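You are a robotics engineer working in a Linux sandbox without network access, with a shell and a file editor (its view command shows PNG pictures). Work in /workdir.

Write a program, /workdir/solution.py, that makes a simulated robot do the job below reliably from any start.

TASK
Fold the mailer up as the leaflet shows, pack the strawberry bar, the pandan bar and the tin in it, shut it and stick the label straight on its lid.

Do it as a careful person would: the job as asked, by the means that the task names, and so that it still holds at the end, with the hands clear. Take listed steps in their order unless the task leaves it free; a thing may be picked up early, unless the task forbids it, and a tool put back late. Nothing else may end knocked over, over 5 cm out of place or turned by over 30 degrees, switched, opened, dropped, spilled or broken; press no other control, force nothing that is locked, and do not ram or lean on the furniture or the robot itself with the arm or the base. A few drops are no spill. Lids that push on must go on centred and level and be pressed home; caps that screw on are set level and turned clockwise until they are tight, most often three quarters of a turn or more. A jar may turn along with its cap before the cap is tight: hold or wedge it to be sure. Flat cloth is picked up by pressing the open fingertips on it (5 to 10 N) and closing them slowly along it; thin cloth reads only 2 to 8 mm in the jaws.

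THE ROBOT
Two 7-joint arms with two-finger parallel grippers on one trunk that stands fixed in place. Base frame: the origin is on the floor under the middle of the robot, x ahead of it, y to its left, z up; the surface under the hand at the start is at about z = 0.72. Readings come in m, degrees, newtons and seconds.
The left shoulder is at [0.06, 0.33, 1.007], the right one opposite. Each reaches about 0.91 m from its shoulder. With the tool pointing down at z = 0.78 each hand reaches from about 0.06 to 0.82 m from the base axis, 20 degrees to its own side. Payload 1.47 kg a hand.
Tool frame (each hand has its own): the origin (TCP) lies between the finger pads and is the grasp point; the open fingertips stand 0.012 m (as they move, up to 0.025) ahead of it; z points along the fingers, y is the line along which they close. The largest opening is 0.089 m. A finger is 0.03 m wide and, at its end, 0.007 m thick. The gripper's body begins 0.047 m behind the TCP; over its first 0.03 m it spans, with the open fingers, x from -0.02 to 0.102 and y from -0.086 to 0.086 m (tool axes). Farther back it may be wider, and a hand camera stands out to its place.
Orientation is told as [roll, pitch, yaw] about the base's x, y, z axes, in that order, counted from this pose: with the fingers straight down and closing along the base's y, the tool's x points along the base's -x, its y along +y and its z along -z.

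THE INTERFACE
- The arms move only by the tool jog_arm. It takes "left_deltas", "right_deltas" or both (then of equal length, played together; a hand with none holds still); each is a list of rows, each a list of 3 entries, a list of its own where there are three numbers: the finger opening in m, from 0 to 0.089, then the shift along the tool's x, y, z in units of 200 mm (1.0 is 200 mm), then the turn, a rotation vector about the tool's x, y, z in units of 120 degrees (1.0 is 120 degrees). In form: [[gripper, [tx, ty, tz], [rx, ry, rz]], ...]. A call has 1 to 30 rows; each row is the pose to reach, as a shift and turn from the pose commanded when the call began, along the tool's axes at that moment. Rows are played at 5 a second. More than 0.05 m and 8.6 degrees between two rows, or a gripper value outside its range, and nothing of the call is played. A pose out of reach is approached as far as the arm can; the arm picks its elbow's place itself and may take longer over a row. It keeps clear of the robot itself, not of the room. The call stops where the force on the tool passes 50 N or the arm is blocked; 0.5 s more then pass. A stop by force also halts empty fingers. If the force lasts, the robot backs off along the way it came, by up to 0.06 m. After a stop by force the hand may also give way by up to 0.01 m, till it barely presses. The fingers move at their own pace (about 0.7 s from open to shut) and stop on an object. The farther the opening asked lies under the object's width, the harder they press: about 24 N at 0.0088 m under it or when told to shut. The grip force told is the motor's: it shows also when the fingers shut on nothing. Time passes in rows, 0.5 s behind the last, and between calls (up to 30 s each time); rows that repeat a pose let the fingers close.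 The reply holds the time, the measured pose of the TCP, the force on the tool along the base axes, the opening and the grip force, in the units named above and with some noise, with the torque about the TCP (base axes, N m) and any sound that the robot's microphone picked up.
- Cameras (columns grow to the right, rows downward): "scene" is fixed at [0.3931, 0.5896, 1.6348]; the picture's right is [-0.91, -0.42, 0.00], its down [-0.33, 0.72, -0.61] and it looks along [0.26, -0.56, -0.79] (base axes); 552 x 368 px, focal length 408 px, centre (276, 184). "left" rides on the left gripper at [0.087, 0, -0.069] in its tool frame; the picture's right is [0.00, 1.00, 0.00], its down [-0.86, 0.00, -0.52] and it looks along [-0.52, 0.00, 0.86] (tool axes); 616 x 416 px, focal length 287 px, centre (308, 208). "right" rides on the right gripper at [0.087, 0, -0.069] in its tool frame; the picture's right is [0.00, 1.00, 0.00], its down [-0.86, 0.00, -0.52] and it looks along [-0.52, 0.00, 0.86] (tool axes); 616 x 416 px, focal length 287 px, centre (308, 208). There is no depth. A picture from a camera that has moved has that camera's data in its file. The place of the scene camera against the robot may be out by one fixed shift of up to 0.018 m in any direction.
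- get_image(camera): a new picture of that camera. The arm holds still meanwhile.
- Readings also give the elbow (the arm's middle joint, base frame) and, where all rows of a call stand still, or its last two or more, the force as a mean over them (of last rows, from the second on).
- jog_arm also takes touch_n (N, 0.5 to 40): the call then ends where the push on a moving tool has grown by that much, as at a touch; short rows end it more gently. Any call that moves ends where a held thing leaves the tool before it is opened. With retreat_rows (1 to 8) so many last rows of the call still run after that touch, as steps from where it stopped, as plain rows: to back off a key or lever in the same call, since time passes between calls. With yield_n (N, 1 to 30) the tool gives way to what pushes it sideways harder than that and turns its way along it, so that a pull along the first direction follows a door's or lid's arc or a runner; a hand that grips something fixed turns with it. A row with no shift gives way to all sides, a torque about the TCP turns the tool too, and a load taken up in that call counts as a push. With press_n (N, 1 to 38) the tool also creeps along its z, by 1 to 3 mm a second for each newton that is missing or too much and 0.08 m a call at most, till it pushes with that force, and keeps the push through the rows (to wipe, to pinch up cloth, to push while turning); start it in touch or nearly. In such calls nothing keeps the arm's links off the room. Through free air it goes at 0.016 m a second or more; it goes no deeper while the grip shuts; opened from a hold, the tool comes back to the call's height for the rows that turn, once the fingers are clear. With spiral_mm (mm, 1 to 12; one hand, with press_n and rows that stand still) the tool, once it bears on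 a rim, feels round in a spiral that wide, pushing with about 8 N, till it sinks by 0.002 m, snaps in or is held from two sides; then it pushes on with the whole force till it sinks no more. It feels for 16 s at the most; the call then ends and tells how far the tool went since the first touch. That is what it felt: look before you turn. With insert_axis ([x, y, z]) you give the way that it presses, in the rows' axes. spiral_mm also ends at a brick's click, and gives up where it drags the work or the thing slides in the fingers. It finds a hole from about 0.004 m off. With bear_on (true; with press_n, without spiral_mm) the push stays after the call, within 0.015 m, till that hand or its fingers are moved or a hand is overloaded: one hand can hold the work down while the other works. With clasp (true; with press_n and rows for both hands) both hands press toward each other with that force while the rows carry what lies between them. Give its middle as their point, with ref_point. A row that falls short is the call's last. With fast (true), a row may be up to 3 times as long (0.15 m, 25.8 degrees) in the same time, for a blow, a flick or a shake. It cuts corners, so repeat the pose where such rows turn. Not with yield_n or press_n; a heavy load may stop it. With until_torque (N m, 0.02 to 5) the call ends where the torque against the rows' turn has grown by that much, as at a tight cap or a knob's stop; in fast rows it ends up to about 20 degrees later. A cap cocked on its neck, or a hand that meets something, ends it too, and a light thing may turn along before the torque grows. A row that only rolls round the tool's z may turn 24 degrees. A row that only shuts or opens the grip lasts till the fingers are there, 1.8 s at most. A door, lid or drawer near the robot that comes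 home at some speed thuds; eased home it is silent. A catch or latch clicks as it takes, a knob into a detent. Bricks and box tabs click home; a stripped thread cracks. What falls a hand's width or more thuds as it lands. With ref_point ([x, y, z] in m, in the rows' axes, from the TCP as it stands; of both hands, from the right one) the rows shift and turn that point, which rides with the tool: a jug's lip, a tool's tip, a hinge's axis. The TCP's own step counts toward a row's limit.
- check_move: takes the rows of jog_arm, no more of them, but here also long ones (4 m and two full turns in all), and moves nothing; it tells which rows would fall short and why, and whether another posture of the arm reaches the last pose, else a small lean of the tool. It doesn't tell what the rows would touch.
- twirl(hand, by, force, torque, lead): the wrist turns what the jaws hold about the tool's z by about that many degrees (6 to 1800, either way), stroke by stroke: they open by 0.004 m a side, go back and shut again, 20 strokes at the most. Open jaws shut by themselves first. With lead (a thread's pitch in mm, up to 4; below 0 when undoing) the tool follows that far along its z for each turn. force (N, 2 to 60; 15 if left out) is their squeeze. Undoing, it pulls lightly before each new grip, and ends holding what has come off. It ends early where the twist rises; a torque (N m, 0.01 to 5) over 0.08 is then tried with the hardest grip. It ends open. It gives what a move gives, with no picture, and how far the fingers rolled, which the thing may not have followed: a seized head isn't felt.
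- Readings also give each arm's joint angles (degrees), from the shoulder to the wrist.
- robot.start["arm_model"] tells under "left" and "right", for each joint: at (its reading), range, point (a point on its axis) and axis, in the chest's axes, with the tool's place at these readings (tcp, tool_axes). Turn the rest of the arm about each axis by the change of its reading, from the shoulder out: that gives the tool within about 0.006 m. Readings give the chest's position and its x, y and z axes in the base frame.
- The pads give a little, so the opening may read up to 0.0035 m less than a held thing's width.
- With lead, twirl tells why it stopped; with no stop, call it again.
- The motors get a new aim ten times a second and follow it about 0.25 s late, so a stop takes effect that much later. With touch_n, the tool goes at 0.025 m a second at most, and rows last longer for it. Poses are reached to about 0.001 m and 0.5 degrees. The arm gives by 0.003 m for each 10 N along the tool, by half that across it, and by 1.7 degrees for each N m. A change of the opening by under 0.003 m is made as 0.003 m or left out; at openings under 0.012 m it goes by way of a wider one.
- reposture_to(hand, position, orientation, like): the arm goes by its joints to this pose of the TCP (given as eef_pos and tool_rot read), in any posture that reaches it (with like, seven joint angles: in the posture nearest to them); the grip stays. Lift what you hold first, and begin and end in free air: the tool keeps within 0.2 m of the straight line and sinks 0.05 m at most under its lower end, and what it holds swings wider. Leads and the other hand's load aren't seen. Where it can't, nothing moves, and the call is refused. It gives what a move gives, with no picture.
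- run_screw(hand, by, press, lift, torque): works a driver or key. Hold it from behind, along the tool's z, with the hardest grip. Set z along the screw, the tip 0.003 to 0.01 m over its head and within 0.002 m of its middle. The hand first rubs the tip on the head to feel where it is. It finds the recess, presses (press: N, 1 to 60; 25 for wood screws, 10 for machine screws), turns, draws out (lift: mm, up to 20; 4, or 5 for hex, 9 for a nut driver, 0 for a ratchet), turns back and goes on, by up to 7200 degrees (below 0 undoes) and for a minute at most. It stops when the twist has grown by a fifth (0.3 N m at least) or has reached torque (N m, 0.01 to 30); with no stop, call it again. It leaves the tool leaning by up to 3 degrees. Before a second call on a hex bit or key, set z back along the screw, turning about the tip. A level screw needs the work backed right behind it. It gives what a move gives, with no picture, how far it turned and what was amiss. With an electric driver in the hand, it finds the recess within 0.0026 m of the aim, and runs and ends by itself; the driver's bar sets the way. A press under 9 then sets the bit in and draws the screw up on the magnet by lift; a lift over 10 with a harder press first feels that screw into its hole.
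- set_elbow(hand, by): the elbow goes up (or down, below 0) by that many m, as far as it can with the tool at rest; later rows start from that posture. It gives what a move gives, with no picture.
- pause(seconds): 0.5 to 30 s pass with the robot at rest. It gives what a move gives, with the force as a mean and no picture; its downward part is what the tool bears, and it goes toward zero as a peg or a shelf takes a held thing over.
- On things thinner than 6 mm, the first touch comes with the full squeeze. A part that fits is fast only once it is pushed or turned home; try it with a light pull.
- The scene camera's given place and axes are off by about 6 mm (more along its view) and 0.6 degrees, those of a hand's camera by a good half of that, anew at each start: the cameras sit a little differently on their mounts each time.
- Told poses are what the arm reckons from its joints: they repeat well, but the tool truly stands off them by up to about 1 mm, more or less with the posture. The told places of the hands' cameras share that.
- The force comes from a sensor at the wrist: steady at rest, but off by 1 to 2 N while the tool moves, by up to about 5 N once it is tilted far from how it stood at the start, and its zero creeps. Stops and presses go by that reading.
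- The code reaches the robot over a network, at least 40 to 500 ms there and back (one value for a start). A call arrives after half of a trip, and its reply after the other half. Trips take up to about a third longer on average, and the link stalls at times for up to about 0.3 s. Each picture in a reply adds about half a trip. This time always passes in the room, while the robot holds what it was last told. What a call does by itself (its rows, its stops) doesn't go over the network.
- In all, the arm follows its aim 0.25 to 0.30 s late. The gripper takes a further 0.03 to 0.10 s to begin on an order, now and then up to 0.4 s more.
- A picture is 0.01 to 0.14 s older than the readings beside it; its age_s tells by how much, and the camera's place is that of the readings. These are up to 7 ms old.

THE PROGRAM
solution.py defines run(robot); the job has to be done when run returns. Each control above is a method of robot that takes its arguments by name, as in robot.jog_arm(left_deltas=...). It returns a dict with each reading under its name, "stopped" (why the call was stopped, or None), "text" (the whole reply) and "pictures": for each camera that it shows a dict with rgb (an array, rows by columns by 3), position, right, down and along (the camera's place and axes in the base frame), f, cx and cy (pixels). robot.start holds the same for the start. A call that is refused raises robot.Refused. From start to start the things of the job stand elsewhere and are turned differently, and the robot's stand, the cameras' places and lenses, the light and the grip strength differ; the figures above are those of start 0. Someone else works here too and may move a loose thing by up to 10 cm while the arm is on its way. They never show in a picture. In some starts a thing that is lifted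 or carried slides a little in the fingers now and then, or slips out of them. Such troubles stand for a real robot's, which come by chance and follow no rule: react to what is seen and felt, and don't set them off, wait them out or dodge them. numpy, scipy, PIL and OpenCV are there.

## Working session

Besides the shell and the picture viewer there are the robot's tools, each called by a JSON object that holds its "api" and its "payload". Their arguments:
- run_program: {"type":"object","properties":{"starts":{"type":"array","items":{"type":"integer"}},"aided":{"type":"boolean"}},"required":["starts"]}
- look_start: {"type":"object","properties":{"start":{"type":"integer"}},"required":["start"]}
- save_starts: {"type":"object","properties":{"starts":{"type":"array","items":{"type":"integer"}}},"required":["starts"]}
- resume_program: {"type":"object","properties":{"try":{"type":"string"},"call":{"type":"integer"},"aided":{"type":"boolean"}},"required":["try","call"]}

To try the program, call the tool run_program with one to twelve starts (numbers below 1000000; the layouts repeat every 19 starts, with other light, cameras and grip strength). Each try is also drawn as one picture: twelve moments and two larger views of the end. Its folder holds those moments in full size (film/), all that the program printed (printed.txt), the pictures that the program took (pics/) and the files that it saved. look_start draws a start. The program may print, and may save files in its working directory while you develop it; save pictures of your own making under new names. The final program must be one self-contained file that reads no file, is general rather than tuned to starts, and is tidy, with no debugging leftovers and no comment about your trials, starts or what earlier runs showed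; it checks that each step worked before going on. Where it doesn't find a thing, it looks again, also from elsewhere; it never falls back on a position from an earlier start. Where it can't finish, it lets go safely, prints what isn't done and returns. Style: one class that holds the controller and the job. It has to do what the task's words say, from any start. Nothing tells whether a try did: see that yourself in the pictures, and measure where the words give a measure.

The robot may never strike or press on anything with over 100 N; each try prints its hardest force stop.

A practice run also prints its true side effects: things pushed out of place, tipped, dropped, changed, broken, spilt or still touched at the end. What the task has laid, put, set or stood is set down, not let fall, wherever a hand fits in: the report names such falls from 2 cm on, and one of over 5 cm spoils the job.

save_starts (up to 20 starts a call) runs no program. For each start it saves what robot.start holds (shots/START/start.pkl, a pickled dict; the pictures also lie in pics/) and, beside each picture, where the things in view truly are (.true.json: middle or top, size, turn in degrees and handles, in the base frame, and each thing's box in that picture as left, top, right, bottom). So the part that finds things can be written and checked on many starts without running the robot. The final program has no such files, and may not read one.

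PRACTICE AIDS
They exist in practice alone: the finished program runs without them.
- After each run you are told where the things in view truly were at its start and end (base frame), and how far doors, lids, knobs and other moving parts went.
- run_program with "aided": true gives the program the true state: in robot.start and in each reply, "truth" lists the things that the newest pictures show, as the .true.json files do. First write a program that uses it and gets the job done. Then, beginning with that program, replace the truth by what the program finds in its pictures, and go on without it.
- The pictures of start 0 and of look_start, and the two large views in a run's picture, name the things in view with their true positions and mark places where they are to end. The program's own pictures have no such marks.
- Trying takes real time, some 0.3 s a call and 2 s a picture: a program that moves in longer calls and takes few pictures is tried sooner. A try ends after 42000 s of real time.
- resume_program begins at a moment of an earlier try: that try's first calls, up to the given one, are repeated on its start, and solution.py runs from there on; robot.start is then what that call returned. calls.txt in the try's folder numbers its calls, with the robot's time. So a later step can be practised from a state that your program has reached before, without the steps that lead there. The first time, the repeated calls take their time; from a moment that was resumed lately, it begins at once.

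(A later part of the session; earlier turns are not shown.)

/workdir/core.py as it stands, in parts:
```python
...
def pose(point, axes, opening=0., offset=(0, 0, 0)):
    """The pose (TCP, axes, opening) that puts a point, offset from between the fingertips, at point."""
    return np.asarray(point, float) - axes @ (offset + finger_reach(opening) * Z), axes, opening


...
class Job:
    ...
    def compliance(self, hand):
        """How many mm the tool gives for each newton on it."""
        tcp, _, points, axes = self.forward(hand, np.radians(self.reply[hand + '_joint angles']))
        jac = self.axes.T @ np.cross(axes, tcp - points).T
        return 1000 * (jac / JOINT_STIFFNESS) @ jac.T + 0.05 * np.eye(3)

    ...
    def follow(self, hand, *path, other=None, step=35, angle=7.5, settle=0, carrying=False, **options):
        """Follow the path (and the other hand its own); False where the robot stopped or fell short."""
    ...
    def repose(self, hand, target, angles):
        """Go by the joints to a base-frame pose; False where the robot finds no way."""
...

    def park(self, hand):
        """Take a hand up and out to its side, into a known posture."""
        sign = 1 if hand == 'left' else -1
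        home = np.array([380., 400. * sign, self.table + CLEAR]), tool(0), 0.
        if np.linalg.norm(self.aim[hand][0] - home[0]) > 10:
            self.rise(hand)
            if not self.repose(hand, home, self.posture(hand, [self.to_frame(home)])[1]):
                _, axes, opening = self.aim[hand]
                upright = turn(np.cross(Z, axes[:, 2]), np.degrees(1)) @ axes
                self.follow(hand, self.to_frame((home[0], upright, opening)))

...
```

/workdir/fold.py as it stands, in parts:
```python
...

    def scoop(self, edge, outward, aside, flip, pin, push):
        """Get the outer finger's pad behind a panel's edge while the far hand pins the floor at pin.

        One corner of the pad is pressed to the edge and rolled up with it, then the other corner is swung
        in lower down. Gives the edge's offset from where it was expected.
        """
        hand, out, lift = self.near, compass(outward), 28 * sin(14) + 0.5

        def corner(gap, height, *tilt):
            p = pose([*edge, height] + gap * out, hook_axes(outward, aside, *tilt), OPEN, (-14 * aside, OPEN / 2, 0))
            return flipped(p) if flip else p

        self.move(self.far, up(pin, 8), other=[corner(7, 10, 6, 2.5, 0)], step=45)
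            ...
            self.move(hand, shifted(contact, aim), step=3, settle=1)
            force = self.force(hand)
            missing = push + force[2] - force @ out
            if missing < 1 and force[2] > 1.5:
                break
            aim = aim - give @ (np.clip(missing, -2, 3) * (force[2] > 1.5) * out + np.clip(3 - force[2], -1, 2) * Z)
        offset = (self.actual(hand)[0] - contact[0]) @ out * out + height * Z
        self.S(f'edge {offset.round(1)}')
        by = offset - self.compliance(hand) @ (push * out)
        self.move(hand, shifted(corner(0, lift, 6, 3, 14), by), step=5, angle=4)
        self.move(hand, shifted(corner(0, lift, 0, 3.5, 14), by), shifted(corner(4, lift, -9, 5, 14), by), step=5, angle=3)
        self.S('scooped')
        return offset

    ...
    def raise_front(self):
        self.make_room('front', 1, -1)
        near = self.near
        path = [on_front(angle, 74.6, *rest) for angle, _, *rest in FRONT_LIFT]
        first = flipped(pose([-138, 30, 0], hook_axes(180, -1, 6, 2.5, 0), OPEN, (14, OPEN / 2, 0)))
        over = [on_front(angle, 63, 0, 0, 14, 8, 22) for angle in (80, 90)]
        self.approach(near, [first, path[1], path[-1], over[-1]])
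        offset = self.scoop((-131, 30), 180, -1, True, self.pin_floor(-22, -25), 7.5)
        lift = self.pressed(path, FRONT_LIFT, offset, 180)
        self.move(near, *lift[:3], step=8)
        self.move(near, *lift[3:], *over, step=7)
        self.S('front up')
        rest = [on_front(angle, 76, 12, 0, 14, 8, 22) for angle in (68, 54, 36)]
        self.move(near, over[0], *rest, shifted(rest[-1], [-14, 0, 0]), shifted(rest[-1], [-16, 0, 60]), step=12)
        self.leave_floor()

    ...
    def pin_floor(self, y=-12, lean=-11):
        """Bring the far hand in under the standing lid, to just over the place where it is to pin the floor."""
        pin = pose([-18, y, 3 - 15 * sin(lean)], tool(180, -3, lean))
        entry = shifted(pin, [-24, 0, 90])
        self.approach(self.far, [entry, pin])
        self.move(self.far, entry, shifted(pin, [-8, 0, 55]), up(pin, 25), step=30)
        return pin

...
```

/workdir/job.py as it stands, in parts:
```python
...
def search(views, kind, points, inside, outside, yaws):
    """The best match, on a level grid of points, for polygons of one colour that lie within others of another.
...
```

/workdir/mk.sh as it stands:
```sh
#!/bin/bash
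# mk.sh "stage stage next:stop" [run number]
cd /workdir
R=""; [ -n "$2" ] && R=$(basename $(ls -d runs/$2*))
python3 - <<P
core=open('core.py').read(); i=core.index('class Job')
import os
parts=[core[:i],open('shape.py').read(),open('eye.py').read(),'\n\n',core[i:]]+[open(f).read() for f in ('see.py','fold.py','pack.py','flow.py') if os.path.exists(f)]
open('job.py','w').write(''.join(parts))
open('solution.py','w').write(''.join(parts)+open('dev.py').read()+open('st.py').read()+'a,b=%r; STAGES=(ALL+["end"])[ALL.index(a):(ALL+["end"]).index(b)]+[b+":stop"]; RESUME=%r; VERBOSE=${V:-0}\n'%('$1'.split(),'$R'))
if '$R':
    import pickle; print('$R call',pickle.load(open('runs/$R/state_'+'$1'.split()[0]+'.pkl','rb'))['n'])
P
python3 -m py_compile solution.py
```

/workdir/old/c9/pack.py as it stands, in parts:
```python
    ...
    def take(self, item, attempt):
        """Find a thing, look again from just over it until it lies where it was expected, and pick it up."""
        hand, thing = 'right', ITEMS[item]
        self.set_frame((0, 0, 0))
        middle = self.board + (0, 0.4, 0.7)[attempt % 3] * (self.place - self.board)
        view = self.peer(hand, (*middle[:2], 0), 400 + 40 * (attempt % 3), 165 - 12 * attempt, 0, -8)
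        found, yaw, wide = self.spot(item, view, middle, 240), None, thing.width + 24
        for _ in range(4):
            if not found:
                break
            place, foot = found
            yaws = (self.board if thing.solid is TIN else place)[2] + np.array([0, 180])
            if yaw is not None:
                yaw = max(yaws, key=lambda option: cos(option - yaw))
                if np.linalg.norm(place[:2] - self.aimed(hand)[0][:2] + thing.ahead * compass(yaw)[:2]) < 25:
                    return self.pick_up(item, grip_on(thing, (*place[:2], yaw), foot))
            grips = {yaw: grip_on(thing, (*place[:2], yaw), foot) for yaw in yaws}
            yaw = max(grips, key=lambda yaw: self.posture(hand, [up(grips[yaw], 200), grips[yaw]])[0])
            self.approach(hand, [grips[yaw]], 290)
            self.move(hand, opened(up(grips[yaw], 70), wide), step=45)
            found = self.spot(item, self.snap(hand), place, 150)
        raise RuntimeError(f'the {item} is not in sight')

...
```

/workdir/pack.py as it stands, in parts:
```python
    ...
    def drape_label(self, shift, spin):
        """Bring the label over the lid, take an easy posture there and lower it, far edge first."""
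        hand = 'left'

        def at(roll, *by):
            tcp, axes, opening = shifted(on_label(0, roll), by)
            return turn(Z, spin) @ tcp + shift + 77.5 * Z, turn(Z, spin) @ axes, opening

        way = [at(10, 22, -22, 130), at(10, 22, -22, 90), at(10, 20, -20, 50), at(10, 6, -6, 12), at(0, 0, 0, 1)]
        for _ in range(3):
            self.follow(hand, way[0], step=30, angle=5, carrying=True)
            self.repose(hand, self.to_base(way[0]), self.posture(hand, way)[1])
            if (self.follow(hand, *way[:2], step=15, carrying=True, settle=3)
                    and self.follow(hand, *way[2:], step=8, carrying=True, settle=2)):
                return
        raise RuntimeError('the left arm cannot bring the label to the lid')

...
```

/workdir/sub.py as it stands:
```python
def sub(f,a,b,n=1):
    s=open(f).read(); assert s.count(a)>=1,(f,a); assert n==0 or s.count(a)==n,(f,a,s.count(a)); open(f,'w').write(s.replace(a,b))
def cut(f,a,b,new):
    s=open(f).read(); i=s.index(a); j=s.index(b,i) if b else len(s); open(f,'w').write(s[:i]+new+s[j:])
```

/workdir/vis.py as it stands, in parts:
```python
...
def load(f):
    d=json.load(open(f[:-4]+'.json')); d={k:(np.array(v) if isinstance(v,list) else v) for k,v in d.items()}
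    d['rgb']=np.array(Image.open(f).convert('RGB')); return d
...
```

```bash
cd /workdir && cat shape.py
```

```text
def box(x0, x1, y0, y1):
    return [(x0, y0), (x1, y0), (x1, y1), (x0, y1)]


def grown(polygon, by):
    return polygon * (1 + by / np.abs(polygon).max(0))


def prism(polygon, low, high):
    return np.array([(x, y, z) for z in (low, high) for x, y in polygon], float)


def placed(solids, place, height):
    """Solids moved to (x, y, yaw) at a height."""
    axes = turn(Z, place[2]).T
    return [solid @ axes + [place[0], place[1], height] for solid in solids]


def footprint(polygon, place):
    return placed([prism(polygon, 0, 0)[:len(polygon)]], place, 0)[0]


def within(point, place, rectangle):
    """Whether a point lies in a rectangle centred at (x, y, yaw)."""
    return bool((np.abs((point - place)[:2] @ turn(Z, place[2])[:2, :2]) < np.max(rectangle, 0)).all())


# The blank in mm: x toward the lid, y to the left. Each panel: parent, hinge point, hinge axis, outline.
def blank_panels():
    panels = {
        'floor': (None, (0, 0), X, box(-56.4, 56.4, -93, 93)),
        'front': ('floor', (-56.4, 0), Y, box(-131, -56.4, -90, 90)),
        'back': ('floor', (56.4, 0), -Y, box(56.4, 131.7, -90, 90)),
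        'lid': ('back', (131.7, 0), -Y, box(131.7, 241.5, -82, 82)),
        'tuck': ('lid', (241.5, 0), -Y, [(241.5, -77.5), (290, -77.5), (304, -71.5), (310, -57.5),
                                         (310, 57.5), (304, 71.5), (290, 77.5), (241.5, 77.5)])}
    ear = [(58.5, 89.8), (129, 89.8), (127.5, 117), (113.5, 142), (58.5, 142)]
    for side, sign in (('left ', 1), ('right ', -1)):
        for name, parent, hinge, outline in (
                ('back ear', 'back', 89.8, ear),
                ('front ear', 'front', 89.8, [(-x, y) for x, y in ear]),
                ('outer', 'floor', 93, box(-57.5, 57.5, 93, 168.4)),
                ('top', side + 'outer', 168.4, box(-54, 54, 168.4, 175.2)),
                ('inner', side + 'top', 175.2, [(-53.5, 175.2), (53.5, 175.2), (50.5, 248.5), (-50.5, 248.5)]),
                ('wing', 'lid', 81.8, [(134.5, 81.8), (235, 81.8), (212, 147.5), (180, 147.5), (160, 130), (144, 108)])):
            panels[side + name] = parent, (0, sign * hinge), sign * X, [(x, sign * y) for x, y in outline]
    return panels


PANELS = blank_panels()

# Lifting by an edge: fold angle, push on the edge (N), fingertip past the edge, yaw, pitch, roll, opening.
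BACK_LIFT = [(5, 6, 6, -28, 6, 14), (12, 5.5, 6, -27, 8, 16), (22, 5, 6, -26, 10, 18), (35, 4, 7, -23, 10, 20),
             (50, 2, 8, -17, 10, 20), (65, 0, 10, -10, 10, 20), (80, 0, 13, -3, 10, 20), (90, 0, 15, 0, 5, 20)]
FRONT_LIFT = [(12, 6.5, 6, -9, 5, 14, 89), (20, 6.5, 6, -8, 7, 14, 89), (30, 6, 6, -7, 10, 12, 89),
              (40, 5, 7, -5, 12, 10, 89), (48, 4, 8, -3, 14, 8, 76), (55, 3, 9, -2, 14, 8, 60),
              (62, 2, 10, 0, 14, 8, 44), (70, 0, 11, 0, 14, 8, 28)]
SIDE_LIFT = [(5, 4.5, 6, -9, 5, 14, 89), (12, 4, 6, -9, 7, 14, 89), (22, 4, 6, -8, 10, 12, 89),
             (35, 3, 7, -6, 14, 10, 89), (50, 2, 8, -3, 18, 6, 75), (62, 0, 10, 0, 20, 3, 55),
             (74, 0, 12, 0, 20, 0, 35), (84, 0, 12, 0, 20, 0, 18)]
# Bending the back wall over: fold angle, radius, fingertip past that, y, lean toward x, lean toward y.
BACK_CREASE = [(26, 180, 14, 120, 12, 24), (28, 164, 14, 120, 12, 24), (42, 164, 14, 120, 12, 24),
               (56, 164, 14, 120, 12, 24), (70, 164, 14, 120, 10, 24), (84, 164, 14, 120, 10, 24),
               (98, 146, 0, 116, 8, 24), (112, 142, 0, 108, 6, 22), (124, 136, 0, 92, 4, 18),
               (128, 115, 0, 66, 4, 12), (126, 88, 0, 50, 4, 8), (124, 63, 0, 40, 4, 6), (160, 62, 0, 40, 4, 6)]
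# Sweeping an ear: angle round its hinge, radius, height, camera, lean toward x, lean toward y.
EAR_SWEEP = {
    1: [(-75.5, 75, 14, 0, 12, 44), (-68, 50, 14, 0, 12, 44), (-30, 46, 14, 0, 8, 44), (0, 45, 14, 0, 6, 44),
        (25, 45, 15, 0, 3, 44), (45, 45, 17, 3, 0, 45), (65, 45, 19, 6, -3, 46), (85, 44, 22, 10, -5, 46),
        (105, 44, 22, 14, -6, 46), (120, 44, 21, 17, -6, 46), (133, 44, 20, 20, -6, 46)],
    -1: [(-77, 80, 11, 0, -2, 18), (-68, 54, 11, 0, -8, 25), (-30, 46, 11, 0, -10, 28), (0, 45, 11, 0, -9, 28),
         (25, 45, 13, 4, -6, 28), (45, 45, 16, 10, -3, 30), (65, 45, 19, 18, 0, 32), (85, 44, 22, 26, 0, 34),
         (105, 44, 22, 32, 0, 36), (120, 44, 21, 36, 0, 38), (133, 44, 20, 38, 0, 40)]}


def panel_frames(folds):
    """Each panel's rotation and shift from the flat blank, for the given fold angles."""
    frames = {None: (np.eye(3), np.zeros(3))}
    for name, (parent, hinge, axis, _) in PANELS.items():
        rot, shift = frames[parent]
        fold, pivot = turn(axis, folds.get(name, 0)), np.array([*hinge, 1.5])
        frames[name] = rot @ fold, shift + rot @ (pivot - fold @ pivot)
    return frames


def panel_point(folds, name, point):
    rot, shift = panel_frames(folds)[name]
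    return rot @ point + shift


SLABS = {name: prism(panel[3], 0, 3) for name, panel in PANELS.items()}


def mailer_solids(folds):
    frames = panel_frames(folds)
    return [slab @ frames[name][0].T + frames[name][1] for name, slab in SLABS.items()]


def hook_axes(outward, aside, yaw, pitch, roll):
    """Fingers closing along a compass angle, the wrist leaning outward by pitch and aside by roll."""
    return turn(Z, outward - aside * yaw) @ turn(Y, pitch) @ turn(X, -aside * roll) @ tool(90)


def on_hinge(hinge, outward, aside, along, angle, radius, depth, yaw, pitch, roll, opening=OPEN):
    """The outer finger's trailing corner against the underside of a panel turned by angle about its hinge."""
    point = (compass(outward) * (hinge + radius * cos(angle) + 1.5 * sin(angle)) + compass(outward + 90) * along
             + Z * (1.5 + radius * sin(angle) - 1.5 * cos(angle)))
    return pose(point, hook_axes(outward, aside, yaw, pitch, roll), opening, (14 * aside, opening / 2, -depth))


def on_wing(angle, radius, depth, yaw, pitch, roll, along=121):
    return on_hinge(56.4, 0, 1, along, angle, radius, depth, yaw, pitch, roll)


def on_front(*how):
    return flipped(on_hinge(56.4, 180, -1, -58, *how))


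# Things to pack: the solid, its width, the fingertips' place along it and over its foot, the hand's lean, its x in the
# mailer, and how low it is brought (the tin stops short, lest the fingers spread the bars into the lid wings' way).
BAR = np.vstack([prism(box(-49.5, 49.5, -21, 21), 9, 9), prism(box(-45.3, 45.3, -18.5, 18.5), 0.5, 19)])
TIN = prism([26 * compass(angle)[:2] for angle in range(0, 360, 15)], 0, 25)
WAFER = SimpleNamespace(solid=BAR, width=42, ahead=-20, above=4.8, lean=-3, x=3, lowest=-4)
ITEMS = {'strawberry bar': WAFER, 'pandan bar': WAFER,
         'tin': SimpleNamespace(solid=TIN, width=52, ahead=0, above=14, lean=-7, x=-9, lowest=7)}
# How far from the mailer's middle a bar is set down, and how far it is pushed on toward a side wall.
BAR_SET, BAR_HOME = 8., 52.


def grip_on(thing, place, foot):
    """The hand on a thing that lies at (x, y, yaw) and at the height foot."""
    point = [place[0], place[1], foot + thing.above] + thing.ahead * compass(place[2])
    return pose(point, turn(Z, place[2]) @ tool(180, thing.lean), thing.width)


# Sweeping a lid wing: fold angle, the hand's lean toward x and toward y.
WING_SWEEP = [(-22, 18, 25), (0, 18, 27), (30, 15, 35), (60, 5, 42), (90, -15, 40), (120, -32, 25), (140, -40, 12),
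              (156, -42, 3)]


def against(point, normal, axes):
    """Closed fingertips set against a face, over a point of it."""
    return pose(point + normal * (np.abs(normal @ axes) @ [15.5, 6.5, 0]), axes)


def on_lid(lid, name, reach, y=0., tuck=0., height=0.):
    """A point of the lid's or the tuck flap's outer face, reach from its hinge, with the box folded up."""
    return panel_point({'back': 90, 'lid': lid, 'tuck': tuck}, name, (PANELS[name][1][0] + reach, y, height))


LABEL, LABEL_Y, FEEDER_HEIGHT = box(-46, 46, -50, 50), -18., 75.4


def on_label(opening, roll=0.):
    """The lower finger under the label's near left corner, bent up; the label lies about the origin."""
    bend, tip = turn(Y, 40), turn(X, roll)
    point = [-15.3, 16.7, 0.5] + tip @ bend @ [-15, 18, 0]
    return pose(point, tip @ bend @ turn(Z, -12) @ tool(90, -90), opening, (0, -opening / 2, 0))


def viewpoint(target, distance, *how):
    """The pose at which the hand camera has the target in the middle of what the fingers leave free."""
    axes = tool(*how)
    return np.asarray(target, float) - axes @ [87 - distance * sin(19), 0, distance * cos(19) - 69], axes, 0.


def finger_solids(p):
    """The fingers and knuckles of a hand at a pose."""
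    tcp, axes, opening = p
    gap, reach = opening / 2, finger_reach(opening)
    finger = np.vstack([prism(box(-16, 16, gap, gap + 7), reach, reach), prism(box(-19, 19, gap, gap + 28), reach - 56, reach - 38)])
    knuckles = prism(box(-20, 20, -52 - 0.41 * opening, 52 + 0.41 * opening), -60, reach - 54)
    return [solid @ axes.T + tcp for solid in (finger, finger * [1, -1, 1], knuckles)]


# Views for truing up a hand camera: distance, camera, lean toward x, lean toward y.
TRUING_VIEWS = [(440, 205, 0, 0), (400, -80, 0, 25), (400, 0, -25, 0), (380, 90, 0, 10)]
# Ways to bear on a side panel: camera, lean toward x, lean toward y. The last two need the lid lying flat.
DRAG_HOLDS = [(215, -8, 25), (180, -8, 25), (145, -8, 25), (180, 8, 8), (145, 8, 8)]
# The share of a drag that is lost as the fingers creep over the card.
CREEP = 0.18
BOARD, FEEDER = box(-100, 100, -75, 75), box(-46, 97, -60, 60)

# Where each stage wants the mailer, seen from the left: the best (x, y, yaw), the leeway in each, the points that
# need the table under them, and the room that the hands need beside the feeder and beside the lower board.
SITES = {
    'back': ((400, 40, 12), (45, 90, 9), [(-42, -40), (-18, -205)], [(92, 275, 0, 165)], []),
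    'front': ((480, -20, 0), (80, 80, 12), [(-150, 15), (-150, 60), (-32, -205)], [(-60, 60, -285, 0)], []),
    'side': ((455, -40, 0), (55, 70, 9), [(-58, 93), (-58, -93), (-32, 262)],
             [(-160, 230, 0, 275), (-110, 66, 0, 304)], [(-150, 150, 0, 227), (-32, 32, 0, 280)]),
    'pack': ((450, -20, -8), (45, 70, 14), [(-60, 96), (-60, -96), (-30, -220)], [], [(-130, 130, -215, 0)]),
    'shut': ((455, 20, 8), (35, 35, 5), [(-60, 96), (-60, -96)], [(-100, 100, -140, 0)], [])}
PICKING_ROOM = (-125, 125, -210, 210)


def clearance(places, side, polygon, rooms):
    """For each place, how far a polygon on the table stays from some rectangles that ride with the mailer."""
    corners = np.array(polygon)[:, :2]
    points = np.linspace(corners, np.roll(corners, 1, 0), 8, endpoint=False).reshape(-1, 2) - places[:, None, :2]
    c, s = cos(places[:, 2:]), sin(places[:, 2:])
    x, y = c * points[..., 0] + s * points[..., 1], side * (c * points[..., 1] - s * points[..., 0])
    return np.min([np.maximum(np.maximum(x0 - x, x - x1), np.maximum(y0 - y, y - y1)).min(1)
                   for x0, x1, y0, y1 in rooms], 0)
```

```bash
cd /workdir && cat dev.py st.py lg.py | cut -c1-240
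```

```text
import pickle
np.set_printoptions(suppress=True)
SHORT=lambda n:n.replace('mailer ','').replace(' wall','').replace('left ','L').replace('right ','R').replace(' ','').replace('backear','be').replace('frontear','fe').replace('lidwing','w').replace('wing','w').replace('outer','o').replace('
class Dev(Job):
    def note(s,o,name):
        s.n+=1
        if o.get('truth'):
            s.new=set()
            for t in o['truth']: s.T[t['name']]=t; s.new.add(t['name'])
        s.log.append({k:v for k,v in o.items() if k!='pictures'}); s.log[-1].update(n=s.n,name=name)
    def call(s,name,**kw):
        try: o=getattr(s.robot,name)(**kw)
        except s.robot.Refused as e: print(f'  !{s.n} refused',kw.get('hand'),str(e)[:70]); raise
        s.note(o,name); s.reply=o
        x=[l for l in o['text'].split('\n') if l and not l.startswith(('left_','right_','chest','time_s','stops so')) and 'joints allow' not in l]
        x=[l for l in x if not('touch_n' in kw and 'as was asked' in l) and not(name=='reposture_to' and 'went by' in l) and name!='pause']
        if x:
            s.trace.append(f'  !{s.n} '+' / '.join(x)[:200])
            if x!=['heard: click, click']: print(s.trace[-1][:130])
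        return o
    def picture(s,cam):
        o=s.robot.get_image(camera=cam); s.note(o,'get_image'); s.rgb=o['pictures'][cam]['rgb']; return o['pictures'][cam]
    pic=picture
    def snap(s,h):
        v=Job.snap(s,h); v.rgb=s.rgb; return v
    def approach(s,h,path,*a,**k):
        e=Job.approach(s,h,path,*a,**k)
        if e<5 and VERBOSE: print('  ease',h,round(e))
        return e
    def true_place(s):
        m=s.T['mailer']; return np.array([1000*m['centre'][0],1000*m['centre'][1],(m['yaw']+180)%180-90])
    def move(s,*a,**k):
        try: Job.move(s,*a,**k)
        except RuntimeError: s.S('STOP',a[0],1); s.pic('scene'); raise
    def S(s,tag,h=None,loud=0):
        h=h or s.near; f=lambda v,n=1:' '.join(f'{x:.{n}f}' for x in v); t=f"{tag}: F {f(s.force(h))} g {s.opening(h):.0f}/{s.reply[h+'_finger_force']:.0f}"
        if tag.startswith(('room','survey','label')) or 'board' in tag: t=tag
        elif 'mailer' in s.T:
            m=s.T['mailer']; c=s.axes.T@(1000*np.array(m['centre'])-s.origin)
            ang={SHORT(n):s.T[n]['now'] for n in sorted(s.new) if 'now' in s.T[n] and n.startswith('mailer')}
            t+=' | '+' '.join(f'{k}={v:.0f}' for k,v in ang.items() if abs(v-s.shown.get(k,0))>1.5); s.shown.update({k:v for k,v in ang.items() if abs(v-s.shown.get(k,0))>1.5})
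            if 'mailer' in s.new and (np.abs(c[:2]).max()>2.5 or m['tilt']): t+=f" | {f(c,0)} {m['yaw']} t{m['tilt']}"
        s.trace.append(f'{s.n} {t}')
        if VERBOSE or loud: print(t)
    def report(s,views,folds,support,expected):
        tr={SHORT(n):t['now'] for n,t in s.T.items() if 'now' in t}; t=f'look@{s.n} s{support:.2f}'
        if 'mailer' in s.T: t+=f' err {(s.place-s.true_place()).round(1)}'
        t+=' '+' '.join(f"{SHORT(k)}={v:.0f}"+(f"({tr[SHORT(k)]:.0f})" if SHORT(k) in tr else '') for k,v in folds.items() if k in (expected or {}) or abs(v-tr.get(SHORT(k),v))>6)
        s.trace.append(t)
        if support<0.8 or any(folds[k]<v-8 for k,v in (expected or {}).items() if k!='lid') or 'mailer' in s.T and np.abs(s.place-s.true_place()).max()>3: print(t)
        pickle.dump(dict(views=[{**{k:getattr(v,k) for k in('hand','place','axes','focal','centre')},'known':v.known>0.5,'png':cv2.imencode('.png',v.rgb)[1],'cast':s.cast[v.hand]} for v in views],place=s.place,folds=s.folds,found=folds,expe
    def report_item(s,item,place,score,support):
        t=s.T.get(item); s.S(f'spot {item[:3]} {place.round()} {score:.2f} {support:.2f}'+(f" err {(place[:2]-1000*np.array(t['centre'][:2])).round(1)}" if t else ''),'right')
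    def report_label(s,place,score,support):
        t=s.T.get('label'); s.S(f'label {place.round(1)} {score:.2f} {support:.2f}'+(f" err {(place-[*(1000*np.array(t['centre'][:2])),t['yaw']+90]).round(1)}" if t else ''))
    def report_slip(s,item,grip,values,support,view):
        t=s.T.get(item); x=''
        if t:
            h=s.measured('right'); c=grip[1]@h[1].T@(1000*np.array(t['centre'])-h[0])+grip[0]-[0,0,9]; x=f" true centre {c.round(1)} t{t['tilt']}"
        s.S(f'slip {values.round(1)} {support:.2f}'+x,'right',np.abs(values).max()>3)
def run(robot):
    c=Dev.__new__(Dev)
    if RESUME:
        c.__dict__.update(pickle.load(open(f'/workdir/runs/{RESUME}/state_{STAGES[0].split(":")[0]}.pkl','rb'))); c.robot=robot; c.reply={**c.last,**robot.start}
    else:
        c.n=0; c.shown={}; c.T={t['name']:t for t in robot.start.get('truth') or []}; c.new=set(c.T); c.__init__(robot)
    c.log=[]; c.trace=[]
    def wrap(name,step):
        def go():
            c.last={k:v for k,v in c.reply.items() if k!='pictures'}
            pickle.dump({k:v for k,v in c.__dict__.items() if k not in('robot','reply','log','rgb','steps')},open(f'state_{name}.pkl','wb')); c.trace.append(f'== {name} @{c.n} t={c.reply["time_s"]:.0f}')
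            if name=='shut' and 'mailer' in c.T: print(*[rel(c,n) for n in ITEMS],sep='; ')
            if name in STAGES: step()
        return go
    S={k:wrap(n,f) for n,(k,f) in zip(ALL,c.steps().items()) if n in STAGES or n+':stop' in STAGES}; c.steps=lambda:S
    try: c.do()
    finally: pickle.dump(c.log,open('log.pkl','wb')); open('trace.txt','w').write('\n'.join(c.trace)+'\n')

def rel(c,n):
    if n not in c.T: return n
    t=c.T[n]; m=c.true_place(); p=turn(Z,-m[2])@(1000*np.array(t['centre'])-[m[0],m[1],720]); return f"{n[:3]} {p.round(0).astype(int)} {(t['yaw']-m[2]+90)%180-90:.0f} t{t['tilt']}"
def rep(c,tag,f0):
    t=c.T.get('label')
    if t: c.S(f"lab {tag} g {c.opening('left'):.1f} {rel(c,'label')}",None,tag=='dabbed')
ALL='survey back front side side2 pack shut label'.split()
import pickle,sys,numpy as np,glob
np.set_printoptions(suppress=True,linewidth=200)
L=pickle.load(open(glob.glob(f'/workdir/runs/{sys.argv[1]}*/log.pkl')[0],'rb'))
for o in L:
    if int(sys.argv[2])<=o['n']<int(sys.argv[3]) and 'left_eef_pos' in o:
        print(o['n'],o['name'][:4],*[f"{h[0]} {np.round(np.array(o[h+'_eef_pos'])*1000,1)} {o[h+'_tool_rot']} g{o[h+'_grip_width']*1000:.1f} F{o[h+'_contact_force']} T{o[h+'_wrist_torque']} q{np.round(o[h+'_joint angles']).astype(int)}" for
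```

```bash
cd /workdir && cat > t48.py <<'E'
import glob,pickle,re,numpy as np
rows=[]
for d in sorted(glob.glob('runs/*')):
    try: tr=open(d+'/trace.txt').read().split('\n'); L={o['n']:o for o in pickle.load(open(d+'/log.pkl','rb'))}
    except Exception: continue
    for i,l in enumerate(tr):
        m=re.match(r'(\d+) (front|back|side) up',l)
        if m and 'scooped' in tr[i-1] and ' edge ' in tr[i-2]:
            n=int(tr[i-2].split()[0]); kind=m.group(2)
            h=max(('left','right'),key=lambda h:L[n][h+'_grip_width'])
            z=lambda k:L[k][h+'_eef_pos'][2]*1000; F=lambda k:np.hypot(*L[k][h+'_contact_force'][:2])
            k=n
            while 'as was asked' not in L[k]['text'] : k-=1
            k-=1
            while 'as was asked' not in L[k]['text'] : k-=1
            ok=re.search(r'(front|back|o)=(\d+)',l); ok=bool(ok and int(ok.group(2))>50)
            rows.append((kind,d[5:],n,ok,round(z(k),1),round(z(n)-z(k),1),round(z(n+1)-z(n),1),round(z(n+2)-z(n),1),round(F(n),1),round(F(n+1),1),round(F(n+2),1),L[n+1][h+'_contact_force'][2],h[0]))
for kind in('back','front','side'):
    r=[x for x in rows if x[0]==kind]; print(kind,len(r),sum(x[3] for x in r))
    a=np.array([x[4:12] for x in r if x[3]]); print(' ok mean',a.mean(0).round(1),'\n sd',a.std(0).round(1),'\n min',a.min(0),'\n max',a.max(0))
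    for x in r:
        if not x[3]: print('  ',x)
E
python3 t48.py
```

```text
back 36 36
 ok mean [ 7.344e+02 -7.000e-01  4.200e+00  5.700e+00  1.060e+01  6.600e+00
  6.700e+00 -1.000e-01] 
 sd [0.3 0.2 0.3 0.2 1.  0.5 0.6 0.4] 
 min [733.3  -1.    3.8   5.3   8.9   5.6   4.7  -0.8] 
 max [ 7.349e+02 -5.000e-01  4.900e+00  6.200e+00  1.290e+01  7.700e+00
  8.000e+00  1.300e+00]
front 47 35
 ok mean [ 7.344e+02 -5.000e-01  4.500e+00  5.800e+00  9.500e+00  4.400e+00
  5.400e+00 -6.000e-01] 
 sd [0.3 0.3 0.4 0.5 1.4 1.  1.  0.6] 
 min [733.6  -1.1   3.6   5.    5.    2.    3.5  -1.9] 
 max [734.9   0.    5.4   7.   11.6   6.4   7.6   1. ]
   ('front', '068_start38', 172, False, 734.7, -0.8, 6.5, 6.3, np.float64(9.0), np.float64(2.9), np.float64(7.9), 0.0, 'r')
   ('front', '069_start46', 156, False, 734.3, -0.2, 5.8, 6.5, np.float64(7.2), np.float64(0.4), np.float64(5.2), 0.3, 'r')
   ('front', '069_start46', 194, False, 734.6, -0.6, 6.5, 7.0, np.float64(4.7), np.float64(0.4), np.float64(5.0), -0.2, 'r')
   ('front', '069_start46', 232, False, 734.4, -0.3, 4.6, 6.9, np.float64(5.2), np.float64(3.9), np.float64(4.6), -0.4, 'r')
   ('front', '069_start46', 290, False, 734.3, -0.4, 6.8, 8.8, np.float64(6.7), np.float64(0.1), np.float64(0.5), 0.3, 'r')
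   ('front', '069_start52', 195, False, 734.3, -0.6, 3.9, 6.8, np.float64(6.6), np.float64(4.9), np.float64(5.3), -0.6, 'r')
   ('front', '069_start52', 253, False, 734.2, -0.7, 4.4, 6.8, np.float64(7.0), np.float64(3.7), np.float64(6.0), -0.9, 'r')
   ('front', '071_start60', 144, False, 734.2, -0.3, 5.6, 6.0, np.float64(7.4), np.float64(3.3), np.float64(6.8), -0.1, 'r')
   ('front', '073_start81', 194, False, 734.4, -0.5, 6.5, 8.5, np.float64(8.3), np.float64(2.4), np.float64(1.8), -0.8, 'l')
   ('front', '073_start89', 182, False, 734.6, -0.9, 7.3, 6.8, np.float64(8.7), np.float64(0.4), np.float64(5.5), 0.3, 'l')
   ('front', '085_start312', 176, False, 735.0, -0.7, 4.1, 8.4, np.float64(10.3), np.float64(4.3), np.float64(0.6), -0.1, 'r')
   ('front', '085_start312', 217, False, 735.0, -0.9, 6.9, 9.2, np.float64(10.3), np.float64(0.4), np.float64(0.5), -0.1, 'r')
side 68 34
 ok mean [ 7.346e+02 -5.000e-01  3.900e+00  5.500e+00  7.900e+00  6.100e+00
  6.200e+00  1.500e+00] 
 sd [0.4 0.2 0.2 0.2 0.7 1.  1.  1.1] 
 min [ 7.337e+02 -9.000e-01  3.300e+00  5.000e+00  5.800e+00  4.100e+00
  4.500e+00 -5.000e-01] 
 max [ 7.363e+02 -1.000e-01  4.600e+00  6.000e+00  9.100e+00  8.100e+00
  8.600e+00  3.500e+00]
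   ('side', '067_start38', 389, False, 734.5, -0.6, 3.7, 5.9, np.float64(7.2), np.float64(5.5), np.float64(4.2), 0.4, 'l')
   ('side', '067_start46', 436, False, 734.5, 1.6, 2.9, 4.9, np.float64(7.5), np.float64(5.3), np.float64(4.7), 4.8, 'l')
   ('side', '067_start46', 509, False, 734.4, 1.8, 3.3, 4.9, np.float64(7.5), np.float64(6.6), np.float64(6.2), 5.0, 'l')
   ('side', '067_start46', 582, False, 734.5, 1.5, 3.5, 5.0, np.float64(9.4), np.float64(5.9), np.float64(5.2), 4.8, 'l')
   ('side', '068_start38', 416, False, 734.5, -0.4, 3.8, 5.3, np.float64(7.3), np.float64(3.5), np.float64(4.9), 0.5, 'l')
   ('side', '068_start46', 380, False, 734.5, -0.7, 3.8, 5.5, np.float64(7.7), np.float64(6.5), np.float64(6.3), 2.9, 'l')
   ('side', '069_start52', 504, False, 734.6, -0.8, 4.1, 5.5, np.float64(7.8), np.float64(6.1), np.float64(6.6), -0.3, 'l')
   ('side', '070_start46', 367, False, 734.6, -0.6, 3.7, 5.5, np.float64(8.1), np.float64(6.1), np.float64(5.6), 0.0, 'l')
   ('side', '070_start54', 378, False, 734.1, -0.5, 4.3, 6.2, np.float64(7.8), np.float64(5.0), np.float64(5.1), -0.2, 'r')
   ('side', '071_start57', 366, False, 734.5, -0.7, 4.0, 5.6, np.float64(8.6), np.float64(6.0), np.float64(5.8), 1.2, 'l')
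   ('side', '071_start58', 379, False, 734.4, -0.3, 3.9, 5.4, np.float64(5.6), np.float64(6.2), np.float64(6.0), 1.8, 'l')
   ('side', '071_start59', 359, False, 734.4, -0.3, 3.6, 5.3, np.float64(8.3), np.float64(5.7), np.float64(6.0), 3.3, 'r')
   ('side', '071_start60', 394, False, 734.5, -0.8, 3.8, 5.7, np.float64(7.8), np.float64(5.9), np.float64(5.6), 0.2, 'l')
   ('side', '072_start64', 454, False, 734.1, -0.4, 3.5, 5.1, np.float64(7.5), np.float64(5.1), np.float64(3.4), 1.2, 'r')
   ('side', '073_start81', 444, False, 734.3, -0.6, 4.2, 5.7, np.float64(9.1), np.float64(4.7), np.float64(6.0), 1.0, 'r')
   ('side', '073_start83', 378, False, 734.0, -0.4, 3.9, 5.5, np.float64(8.3), np.float64(5.4), np.float64(5.9), 0.2, 'l')
   ('side', '073_start87', 374, False, 734.1, -0.2, 3.7, 5.5, np.float64(6.8), np.float64(5.8), np.float64(5.1), 2.1, 'r')
   ('side', '073_start89', 440, False, 734.1, -0.1, 4.2, 6.3, np.float64(0.7), np.float64(2.9), np.float64(3.5), 0.0, 'r')
   ('side', '075_start80', 374, False, 734.7, -0.7, 3.9, 5.7, np.float64(7.3), np.float64(5.7), np.float64(4.7), 1.5, 'l')
   ('side', '075_start82', 370, False, 734.3, -0.3, 3.7, 5.8, np.float64(7.6), np.float64(5.2), np.float64(5.0), -0.3, 'l')
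   ('side', '075_start85', 366, False, 734.3, -0.8, 4.4, 6.2, np.float64(9.4), np.float64(7.7), np.float64(7.2), 0.3, 'r')
   ('side', '075_start86', 369, False, 734.5, -0.6, 3.9, 5.7, np.float64(8.2), np.float64(5.3), np.float64(5.5), 1.7, 'r')
   ('side', '080_start105', 364, False, 734.1, -0.2, 3.9, 5.1, np.float64(5.9), np.float64(4.7), np.float64(5.5), 2.0, 'r')
   ('side', '080_start232', 380, False, 733.8, -0.1, 3.8, 5.8, np.float64(7.1), np.float64(5.4), np.float64(6.6), 1.1, 'l')
   ('side', '080_start88', 397, False, 734.6, -0.7, 4.1, 5.5, np.float64(8.3), np.float64(6.8), np.float64(6.0), 0.2, 'r')
   ('side', '080_start91', 379, False, 734.2, -0.4, 3.8, 5.7, np.float64(7.6), np.float64(5.5), np.float64(4.2), 0.6, 'l')
   ('side', '080_start93', 364, False, 734.5, -0.6, 4.0, 5.7, np.float64(7.3), np.float64(4.2), np.float64(4.6), 1.2, 'r')
   ('side', '080_start94', 351, False, 734.5, -0.7, 3.9, 5.6, np.float64(8.9), np.float64(6.0), np.float64(5.5), 1.7, 'l')
   ('side', '085_start304', 364, False, 734.4, -0.4, 3.6, 5.7, np.float64(7.7), np.float64(6.8), np.float64(5.7), 2.3, 'l')
   ('side', '085_start305', 397, False, 734.1, -0.8, 4.1, 5.8, np.float64(7.8), np.float64(4.0), np.float64(4.9), 0.5, 'l')
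   ('side', '085_start306', 375, False, 734.4, -0.8, 4.1, 6.0, np.float64(8.2), np.float64(5.2), np.float64(5.3), 0.4, 'r')
   ('side', '085_start307', 353, False, 734.8, -0.8, 4.2, 5.9, np.float64(7.9), np.float64(6.7), np.float64(6.6), -0.1, 'l')
   ('side', '085_start312', 463, False, 734.3, -0.5, 3.8, 5.4, np.float64(9.0), np.float64(6.9), np.float64(7.6), 1.0, 'l')
   ('side', '085_start318', 404, False, 734.9, -0.6, 4.3, 5.4, np.float64(8.1), np.float64(4.6), np.float64(4.7), 0.8, 'r')
```

```bash
cd /workdir && mkdir -p old/c12 && cp core.py shape.py eye.py see.py fold.py pack.py flow.py old/c12/ && cat > solution.py <<'E'
import numpy as np
def run(robot):
    o=robot.start; q=np.array(o['left_joint angles']); print(q)
    for name,like in (('flip',q*[1,1,1,1,1,-1,1]+[0,0,0,0,-180,0,180]),('elbow',q+[-45,0,45,0,-30,0,30]),('same',q)):
        try:
            r=robot.reposture_to(hand='left',position=o['left_eef_pos'],orientation=o['left_tool_rot'],like=like.tolist())
            print(name,r['left_joint angles'],r['left_grip_width'],r['stopped'])
        except robot.Refused as e: print(name,e)
E
```

```text
(no output)
```

{"api": "resume_program", "payload": {"try": "085_start318", "call": 646, "aided": true}}

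```text
start 318: the program ran to its end; ended at 1351 s after 3 calls; force stops 0; side effects: address is still touched; picture: runs/086_start318/film.png
truly, at the start (base frame, m): mailer middle [0.524, 0.162, 0.721], turned -120.0 degrees; strawberry bar middle [0.676, -0.134, 0.735], turned -85.0 degrees; mailer inside top [0.527, 0.16, 0.723], turned -120.0 degrees; pandan bar middle [0.749, -0.125, 0.735], turned -82.0 degrees; tin middle [0.724, -0.237, 0.738], turned -83.0 degrees; label middle [0.733, 0.386, 0.795], turned -89.0 degrees; mailer front wall middle [0.443, 0.209, 0.721], turned to 0.0 degrees (shut 90.0, open 0.0); mailer right inner wall middle [0.418, -0.022, 0.721], turned to 0.0 degrees (shut 90.0, open 0.0); mailer right front ear middle [0.386, 0.109, 0.721], turned to -0.0 degrees (shut 90.0, open 0.0); mailer left front ear middle [0.501, 0.308, 0.721], turned to -0.0 degrees (shut 90.0, open 0.0); mailer right wall top middle [0.438, 0.013, 0.721], turned to 0.0 degrees (shut 90.0, open 0.0); mailer right outer wall middle [0.458, 0.048, 0.721], turned to -0.0 degrees (shut 90.0, open 0.0); mailer left outer wall middle [0.589, 0.275, 0.721], turned to -0.0 degrees (shut 90.0, open 0.0); mailer right back ear middle [0.546, 0.016, 0.721], turned to 0.0 degrees (shut 90.0, open 0.0); mailer right lid wing middle [0.629, -0.026, 0.721], turned to 0.0 degrees (shut 90.0, open 0.0); mailer back wall middle [0.605, 0.115, 0.721], turned to -0.0 degrees (shut 90.0, open 0.0)
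truly, at the end (base frame, m): mailer middle [0.475, -0.026, 0.721], turned -98.0 degrees; strawberry bar middle [0.483, 0.027, 0.732], turned 172.0 degrees; mailer inside top [0.479, -0.026, 0.723], turned -98.0 degrees; pandan bar middle [0.472, -0.077, 0.732], turned -8.0 degrees; tin middle [0.467, -0.024, 0.735], turned 174.0 degrees; label middle [0.609, 0.205, 0.907], turned -100.0 degrees; mailer left wall top middle [0.488, 0.063, 0.797], turned to 85.6 degrees (shut 90.0, open 0.0); mailer left back ear middle [0.518, 0.059, 0.757], turned to 89.5 degrees (shut 90.0, open 0.0); mailer left outer wall middle [0.488, 0.067, 0.759], turned to 89.7 degrees (shut 90.0, open 0.0); mailer left lid wing middle [0.488, 0.055, 0.766], turned to 90.8 degrees (shut 90.0, open 0.0); mailer left inner wall middle [0.487, 0.06, 0.76], turned to 93.8 degrees (shut 90.0, open 0.0); mailer left front ear middle [0.456, 0.068, 0.758], turned to 89.5 degrees (shut 90.0, open 0.0); label feeder middle [0.77, 0.387, 0.757], turned -89.0 degrees; mailer lid middle [0.475, -0.026, 0.794], turned to 91.5 degrees (shut 90.0, open 0.0); mailer back wall middle [0.53, -0.034, 0.759], turned to 90.9 degrees (shut 90.0, open 0.0); mailer tuck flap middle [0.422, -0.018, 0.758], turned to 88.2 degrees (shut 90.0, open 0.0)
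truly, parts that move: mailer front wall turns from 90 (shut) to 0 (open) degrees: 0 at the start, -0.1 to 158.6 on the way, 89.3 at the end; mailer right inner wall turns from 90 (shut) to 0 (open) degrees: 0 at the start, 0 to 107.5 on the way, 87.2 at the end; mailer right front ear turns from 90 (shut) to 0 (open) degrees: -0 at the start, -64.4 to 158.9 on the way, 89.5 at the end; mailer left front ear turns from 90 (shut) to 0 (open) degrees: -0 at the start, -64.4 to 153 on the way, 89.5 at the end; mailer right wall top turns from 90 (shut) to 0 (open) degrees: 0 at the start, -0.4 to 97.9 on the way, 92.3 at the end; mailer right outer wall turns from 90 (shut) to 0 (open) degrees: -0 at the start, -0.1 to 90.3 on the way, 89.6 at the end; mailer left outer wall turns from 90 (shut) to 0 (open) degrees: -0 at the start, -0 to 90.3 on the way, 89.7 at the end; mailer right back ear turns from 90 (shut) to 0 (open) degrees: 0 at the start, -70.1 to 154.1 on the way, 89.5 at the end
[ -3.8   1.   15.8 122.4 169.8  -7.9 -81.2]
flip it found no way there; nothing moved
elbow [-22.1, -1.2, 40.7, 128.1, 130.2, -6.6, -36.5] 0.0004 None
same [-21.1, 0.5, 36.6, 124.3, 151.5, -7.4, -60.6] 0.0004 None
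```

```bash
cd /workdir && cat > e5.py <<'E'
from sub import *
sub('core.py','''    def park(self, hand):''','''    def unwind(self, hand):
        """Swing the elbow out and roll the forearm back from its end, keeping the tool's pose."""
        angles = np.array(self.reply[hand + '_joint angles'])
        self.repose(hand, self.aim[hand], angles + angles[4] / 4 * np.array([-1, 0, 1, 0, -1, 0, 1]))

    def park(self, hand):''')
sub('pack.py','''        for _ in range(3):
            self.follow(hand, way[0], step=30, angle=5, carrying=True)
''','''        for _ in range(4):
            if not self.follow(hand, way[0], step=30, angle=5, carrying=True):
                self.unwind(hand)
''')
sub('fold.py','def scoop(self, edge, outward, aside, flip, pin, push):','def scoop(self, edge, outward, aside, flip, pin, push, recede=0.):')
sub('fold.py','''in lower down. Gives the edge's offset from where it was expected.''','''in lower down; a short panel's edge recedes as it rises. Gives the edge's offset from where it was expected.''')
sub('fold.py','by = offset - self.compliance(hand) @ (push * out)','by = offset - recede * out - self.compliance(hand) @ (push * out)')
sub('fold.py','self.pin_floor(-22, -25), 7.5)','self.pin_floor(-22, -25), 7.5, 1)')
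E
python3 e5.py && ./mk.sh "label end" 085_start318
```

```text
085_start318 call 631
```

{"api": "resume_program", "payload": {"try": "085_start318", "call": 631, "aided": true}}

```text
start 318: the program ran to its end; ended at 1438 s after 74 calls; force stops 0; side effects: none; picture: runs/087_start318/film.png
truly, at the start (base frame, m): mailer middle [0.524, 0.162, 0.721], turned -120.0 degrees; strawberry bar middle [0.676, -0.134, 0.735], turned -85.0 degrees; mailer inside top [0.527, 0.16, 0.723], turned -120.0 degrees; pandan bar middle [0.749, -0.125, 0.735], turned -82.0 degrees; tin middle [0.724, -0.237, 0.738], turned -83.0 degrees; label middle [0.733, 0.386, 0.795], turned -89.0 degrees; mailer front wall middle [0.443, 0.209, 0.721], turned to 0.0 degrees (shut 90.0, open 0.0); mailer right inner wall middle [0.418, -0.022, 0.721], turned to 0.0 degrees (shut 90.0, open 0.0); mailer right front ear middle [0.386, 0.109, 0.721], turned to -0.0 degrees (shut 90.0, open 0.0); mailer left front ear middle [0.501, 0.308, 0.721], turned to -0.0 degrees (shut 90.0, open 0.0); mailer right wall top middle [0.438, 0.013, 0.721], turned to 0.0 degrees (shut 90.0, open 0.0); mailer right outer wall middle [0.458, 0.048, 0.721], turned to -0.0 degrees (shut 90.0, open 0.0); mailer left outer wall middle [0.589, 0.275, 0.721], turned to -0.0 degrees (shut 90.0, open 0.0); mailer right back ear middle [0.546, 0.016, 0.721], turned to 0.0 degrees (shut 90.0, open 0.0); mailer right lid wing middle [0.629, -0.026, 0.721], turned to 0.0 degrees (shut 90.0, open 0.0); mailer back wall middle [0.605, 0.115, 0.721], turned to -0.0 degrees (shut 90.0, open 0.0)
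truly, at the end (base frame, m): label middle [0.474, -0.044, 0.796], turned -98.0 degrees; mailer right wall top middle [0.463, -0.115, 0.796], turned to 92.3 degrees (shut 90.0, open 0.0); mailer right outer wall middle [0.462, -0.118, 0.759], turned to 89.6 degrees (shut 90.0, open 0.0); mailer right lid wing middle [0.466, -0.107, 0.766], turned to 90.2 degrees (shut 90.0, open 0.0); mailer left wall top middle [0.487, 0.064, 0.797], turned to 85.6 degrees (shut 90.0, open 0.0); barcode reader middle [0.49, 0.69, 0.742], turned -30.0 degrees
truly, parts that move: mailer front wall turns from 90 (shut) to 0 (open) degrees: 0 at the start, -0.1 to 158.6 on the way, 89.4 at the end; mailer right inner wall turns from 90 (shut) to 0 (open) degrees: 0 at the start, 0 to 107.5 on the way, 87.2 at the end; mailer right front ear turns from 90 (shut) to 0 (open) degrees: -0 at the start, -64.4 to 158.9 on the way, 89.5 at the end; mailer left front ear turns from 90 (shut) to 0 (open) degrees: -0 at the start, -64.4 to 153 on the way, 89.5 at the end; mailer right wall top turns from 90 (shut) to 0 (open) degrees: 0 at the start, -0.4 to 97.9 on the way, 92.3 at the end; mailer right outer wall turns from 90 (shut) to 0 (open) degrees: -0 at the start, -0.1 to 90.3 on the way, 89.6 at the end; mailer left outer wall turns from 90 (shut) to 0 (open) degrees: -0 at the start, -0 to 90.3 on the way, 89.7 at the end; mailer right back ear turns from 90 (shut) to 0 (open) degrees: 0 at the start, -70.1 to 154.1 on the way, 89.5 at the end
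  !645 left hand out of reach, approached as far as the arm can: row 11 (row 11: joint 5 at its end (1 is at the shoulder); short 
  !646 refused left it found no way there; nothing moved
lab dabbed g 30.2 lab [  2 -18  76] -90 t2: F -0.3 -0.2 1.3 g 30/0 |
```

```bash
cd /workdir && V=1 ./mk.sh "front side" 085_start312
```

```text
085_start312 call 123
```

{"api": "resume_program", "payload": {"try": "085_start312", "call": 123, "aided": true}}

```text
start 312: the program ran to its end; ended at 442 s after 91 calls; force stops 0; side effects: none; picture: runs/088_start312/film.png
truly, at the start (base frame, m): mailer middle [0.415, 0.062, 0.721], turned -90.0 degrees; strawberry bar middle [0.591, -0.286, 0.735], turned 170.0 degrees; mailer inside top [0.419, 0.062, 0.723], turned -90.0 degrees; pandan bar middle [0.58, -0.359, 0.735], turned 173.0 degrees; tin middle [0.479, -0.305, 0.738], turned 172.0 degrees; label middle [0.549, 0.342, 0.795], turned -88.0 degrees; mailer back wall middle [0.509, 0.061, 0.721], turned to -0.0 degrees (shut 90.0, open 0.0); mailer left back ear middle [0.508, 0.177, 0.721], turned to 0.0 degrees (shut 90.0, open 0.0); mailer left outer wall middle [0.415, 0.193, 0.721], turned to -0.0 degrees (shut 90.0, open 0.0); mailer lid middle [0.601, 0.061, 0.721], turned to -0.0 degrees (shut 90.0, open 0.0); mailer left lid wing middle [0.601, 0.171, 0.721], turned to 0.0 degrees (shut 90.0, open 0.0); mailer left wall top middle [0.416, 0.234, 0.721], turned to 0.0 degrees (shut 90.0, open 0.0); mailer right back ear middle [0.507, -0.054, 0.721], turned to 0.0 degrees (shut 90.0, open 0.0); mailer left inner wall middle [0.416, 0.274, 0.721], turned to 0.0 degrees (shut 90.0, open 0.0); mailer front wall middle [0.321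, 0.062, 0.721], turned to 0.0 degrees (shut 90.0, open 0.0); mailer left front ear middle [0.323, 0.178, 0.721], turned to -0.0 degrees (shut 90.0, open 0.0)
truly, at the end (base frame, m): mailer middle [0.45, 0.049, 0.721], turned -84.0 degrees; strawberry bar middle [0.591, -0.286, 0.735], turned 170.0 degrees; mailer inside top [0.454, 0.049, 0.723], turned -84.0 degrees; pandan bar middle [0.58, -0.359, 0.735], turned 173.0 degrees; tin middle [0.479, -0.305, 0.738], turned 172.0 degrees; label middle [0.549, 0.342, 0.795], turned -88.0 degrees; mailer left lid wing middle [0.485, 0.164, 0.85], turned to 1.0 degrees (shut 90.0, open 0.0); barcode reader clear key middle [0.316, 0.588, 0.763], slid to -0.0 (shut 0.0, open 0.002); barcode reader power key middle [0.33, 0.612, 0.763], slid to -0.0 (shut 0.0, open 0.002); mailer left inner wall middle [0.426, 0.26, 0.721], turned to 0.2 degrees (shut 90.0, open 0.0); barcode reader middle [0.34, 0.59, 0.742], turned -30.0 degrees; label feeder middle [0.586, 0.343, 0.757], turned -88.0 degrees; sample board middle [0.547, -0.31, 0.723], turned 172.0 degrees; mailer left wall top middle [0.43, 0.22, 0.722], turned to -0.2 degrees (shut 90.0, open 0.0); mailer tuck flap middle [0.491, 0.054, 0.94], turned to 0.0 degrees (shut 90.0, open 0.0); mailer left front ear middle [0.369, 0.151, 0.759], turned to -35.6 degrees (shut 90.0, open 0.0)
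truly, parts that move: mailer back wall turns from 90 (shut) to 0 (open) degrees: -0 at the start, -0 to 161.3 on the way, 93.5 at the end; mailer left back ear turns from 90 (shut) to 0 (open) degrees: 0 at the start, -74.1 to 0 on the way, -38.4 at the end; mailer left outer wall turns from 90 (shut) to 0 (open) degrees: -0 at the start, -0 to 0.4 on the way, 0 at the end; mailer lid turns from 90 (shut) to 0 (open) degrees: -0 at the start, -0 to 10.7 on the way, 0.6 at the end; mailer left lid wing turns from 90 (shut) to 0 (open) degrees: 0 at the start, 0 to 11.3 on the way, 1 at the end; mailer left wall top turns from 90 (shut) to 0 (open) degrees: 0 at the start, -0.2 to 0.3 on the way, -0.2 at the end; mailer right back ear turns from 90 (shut) to 0 (open) degrees: 0 at the start, -74.1 to 0 on the way, -38.4 at the end; mailer left inner wall turns from 90 (shut) to 0 (open) degrees: 0 at the start, 0 to 0.3 on the way, 0.2 at the end
room front -1 [407.  48.   9.] -> [450.  46.   4.] cost 1.3
dragged: F -9.0 1.1 18.1 g 0/21 | Lbe=-38 Rbe=-38 | 442 48 2 -85.0 t0
room front -1 [445.  47.   5.] -> [445.  47.   5.] cost 0.5
edge [ 0.  -0.   1.1]: F -9.4 -5.0 2.8 g 89/1 | back=94 Lw=1
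scooped: F -5.3 0.8 -0.4 g 89/1 | front=6
front up: F -2.3 -1.3 0.5 g 22/2 | front=88
room front -1 [445.  48.   5.] -> [445.  48.   5.] cost 0.5
166: F -2.1 0.4 9.4 g 0/21 | front=160 Lfe=-70 Rfe=-70 | 5 -0 1 -84.0 t0
```

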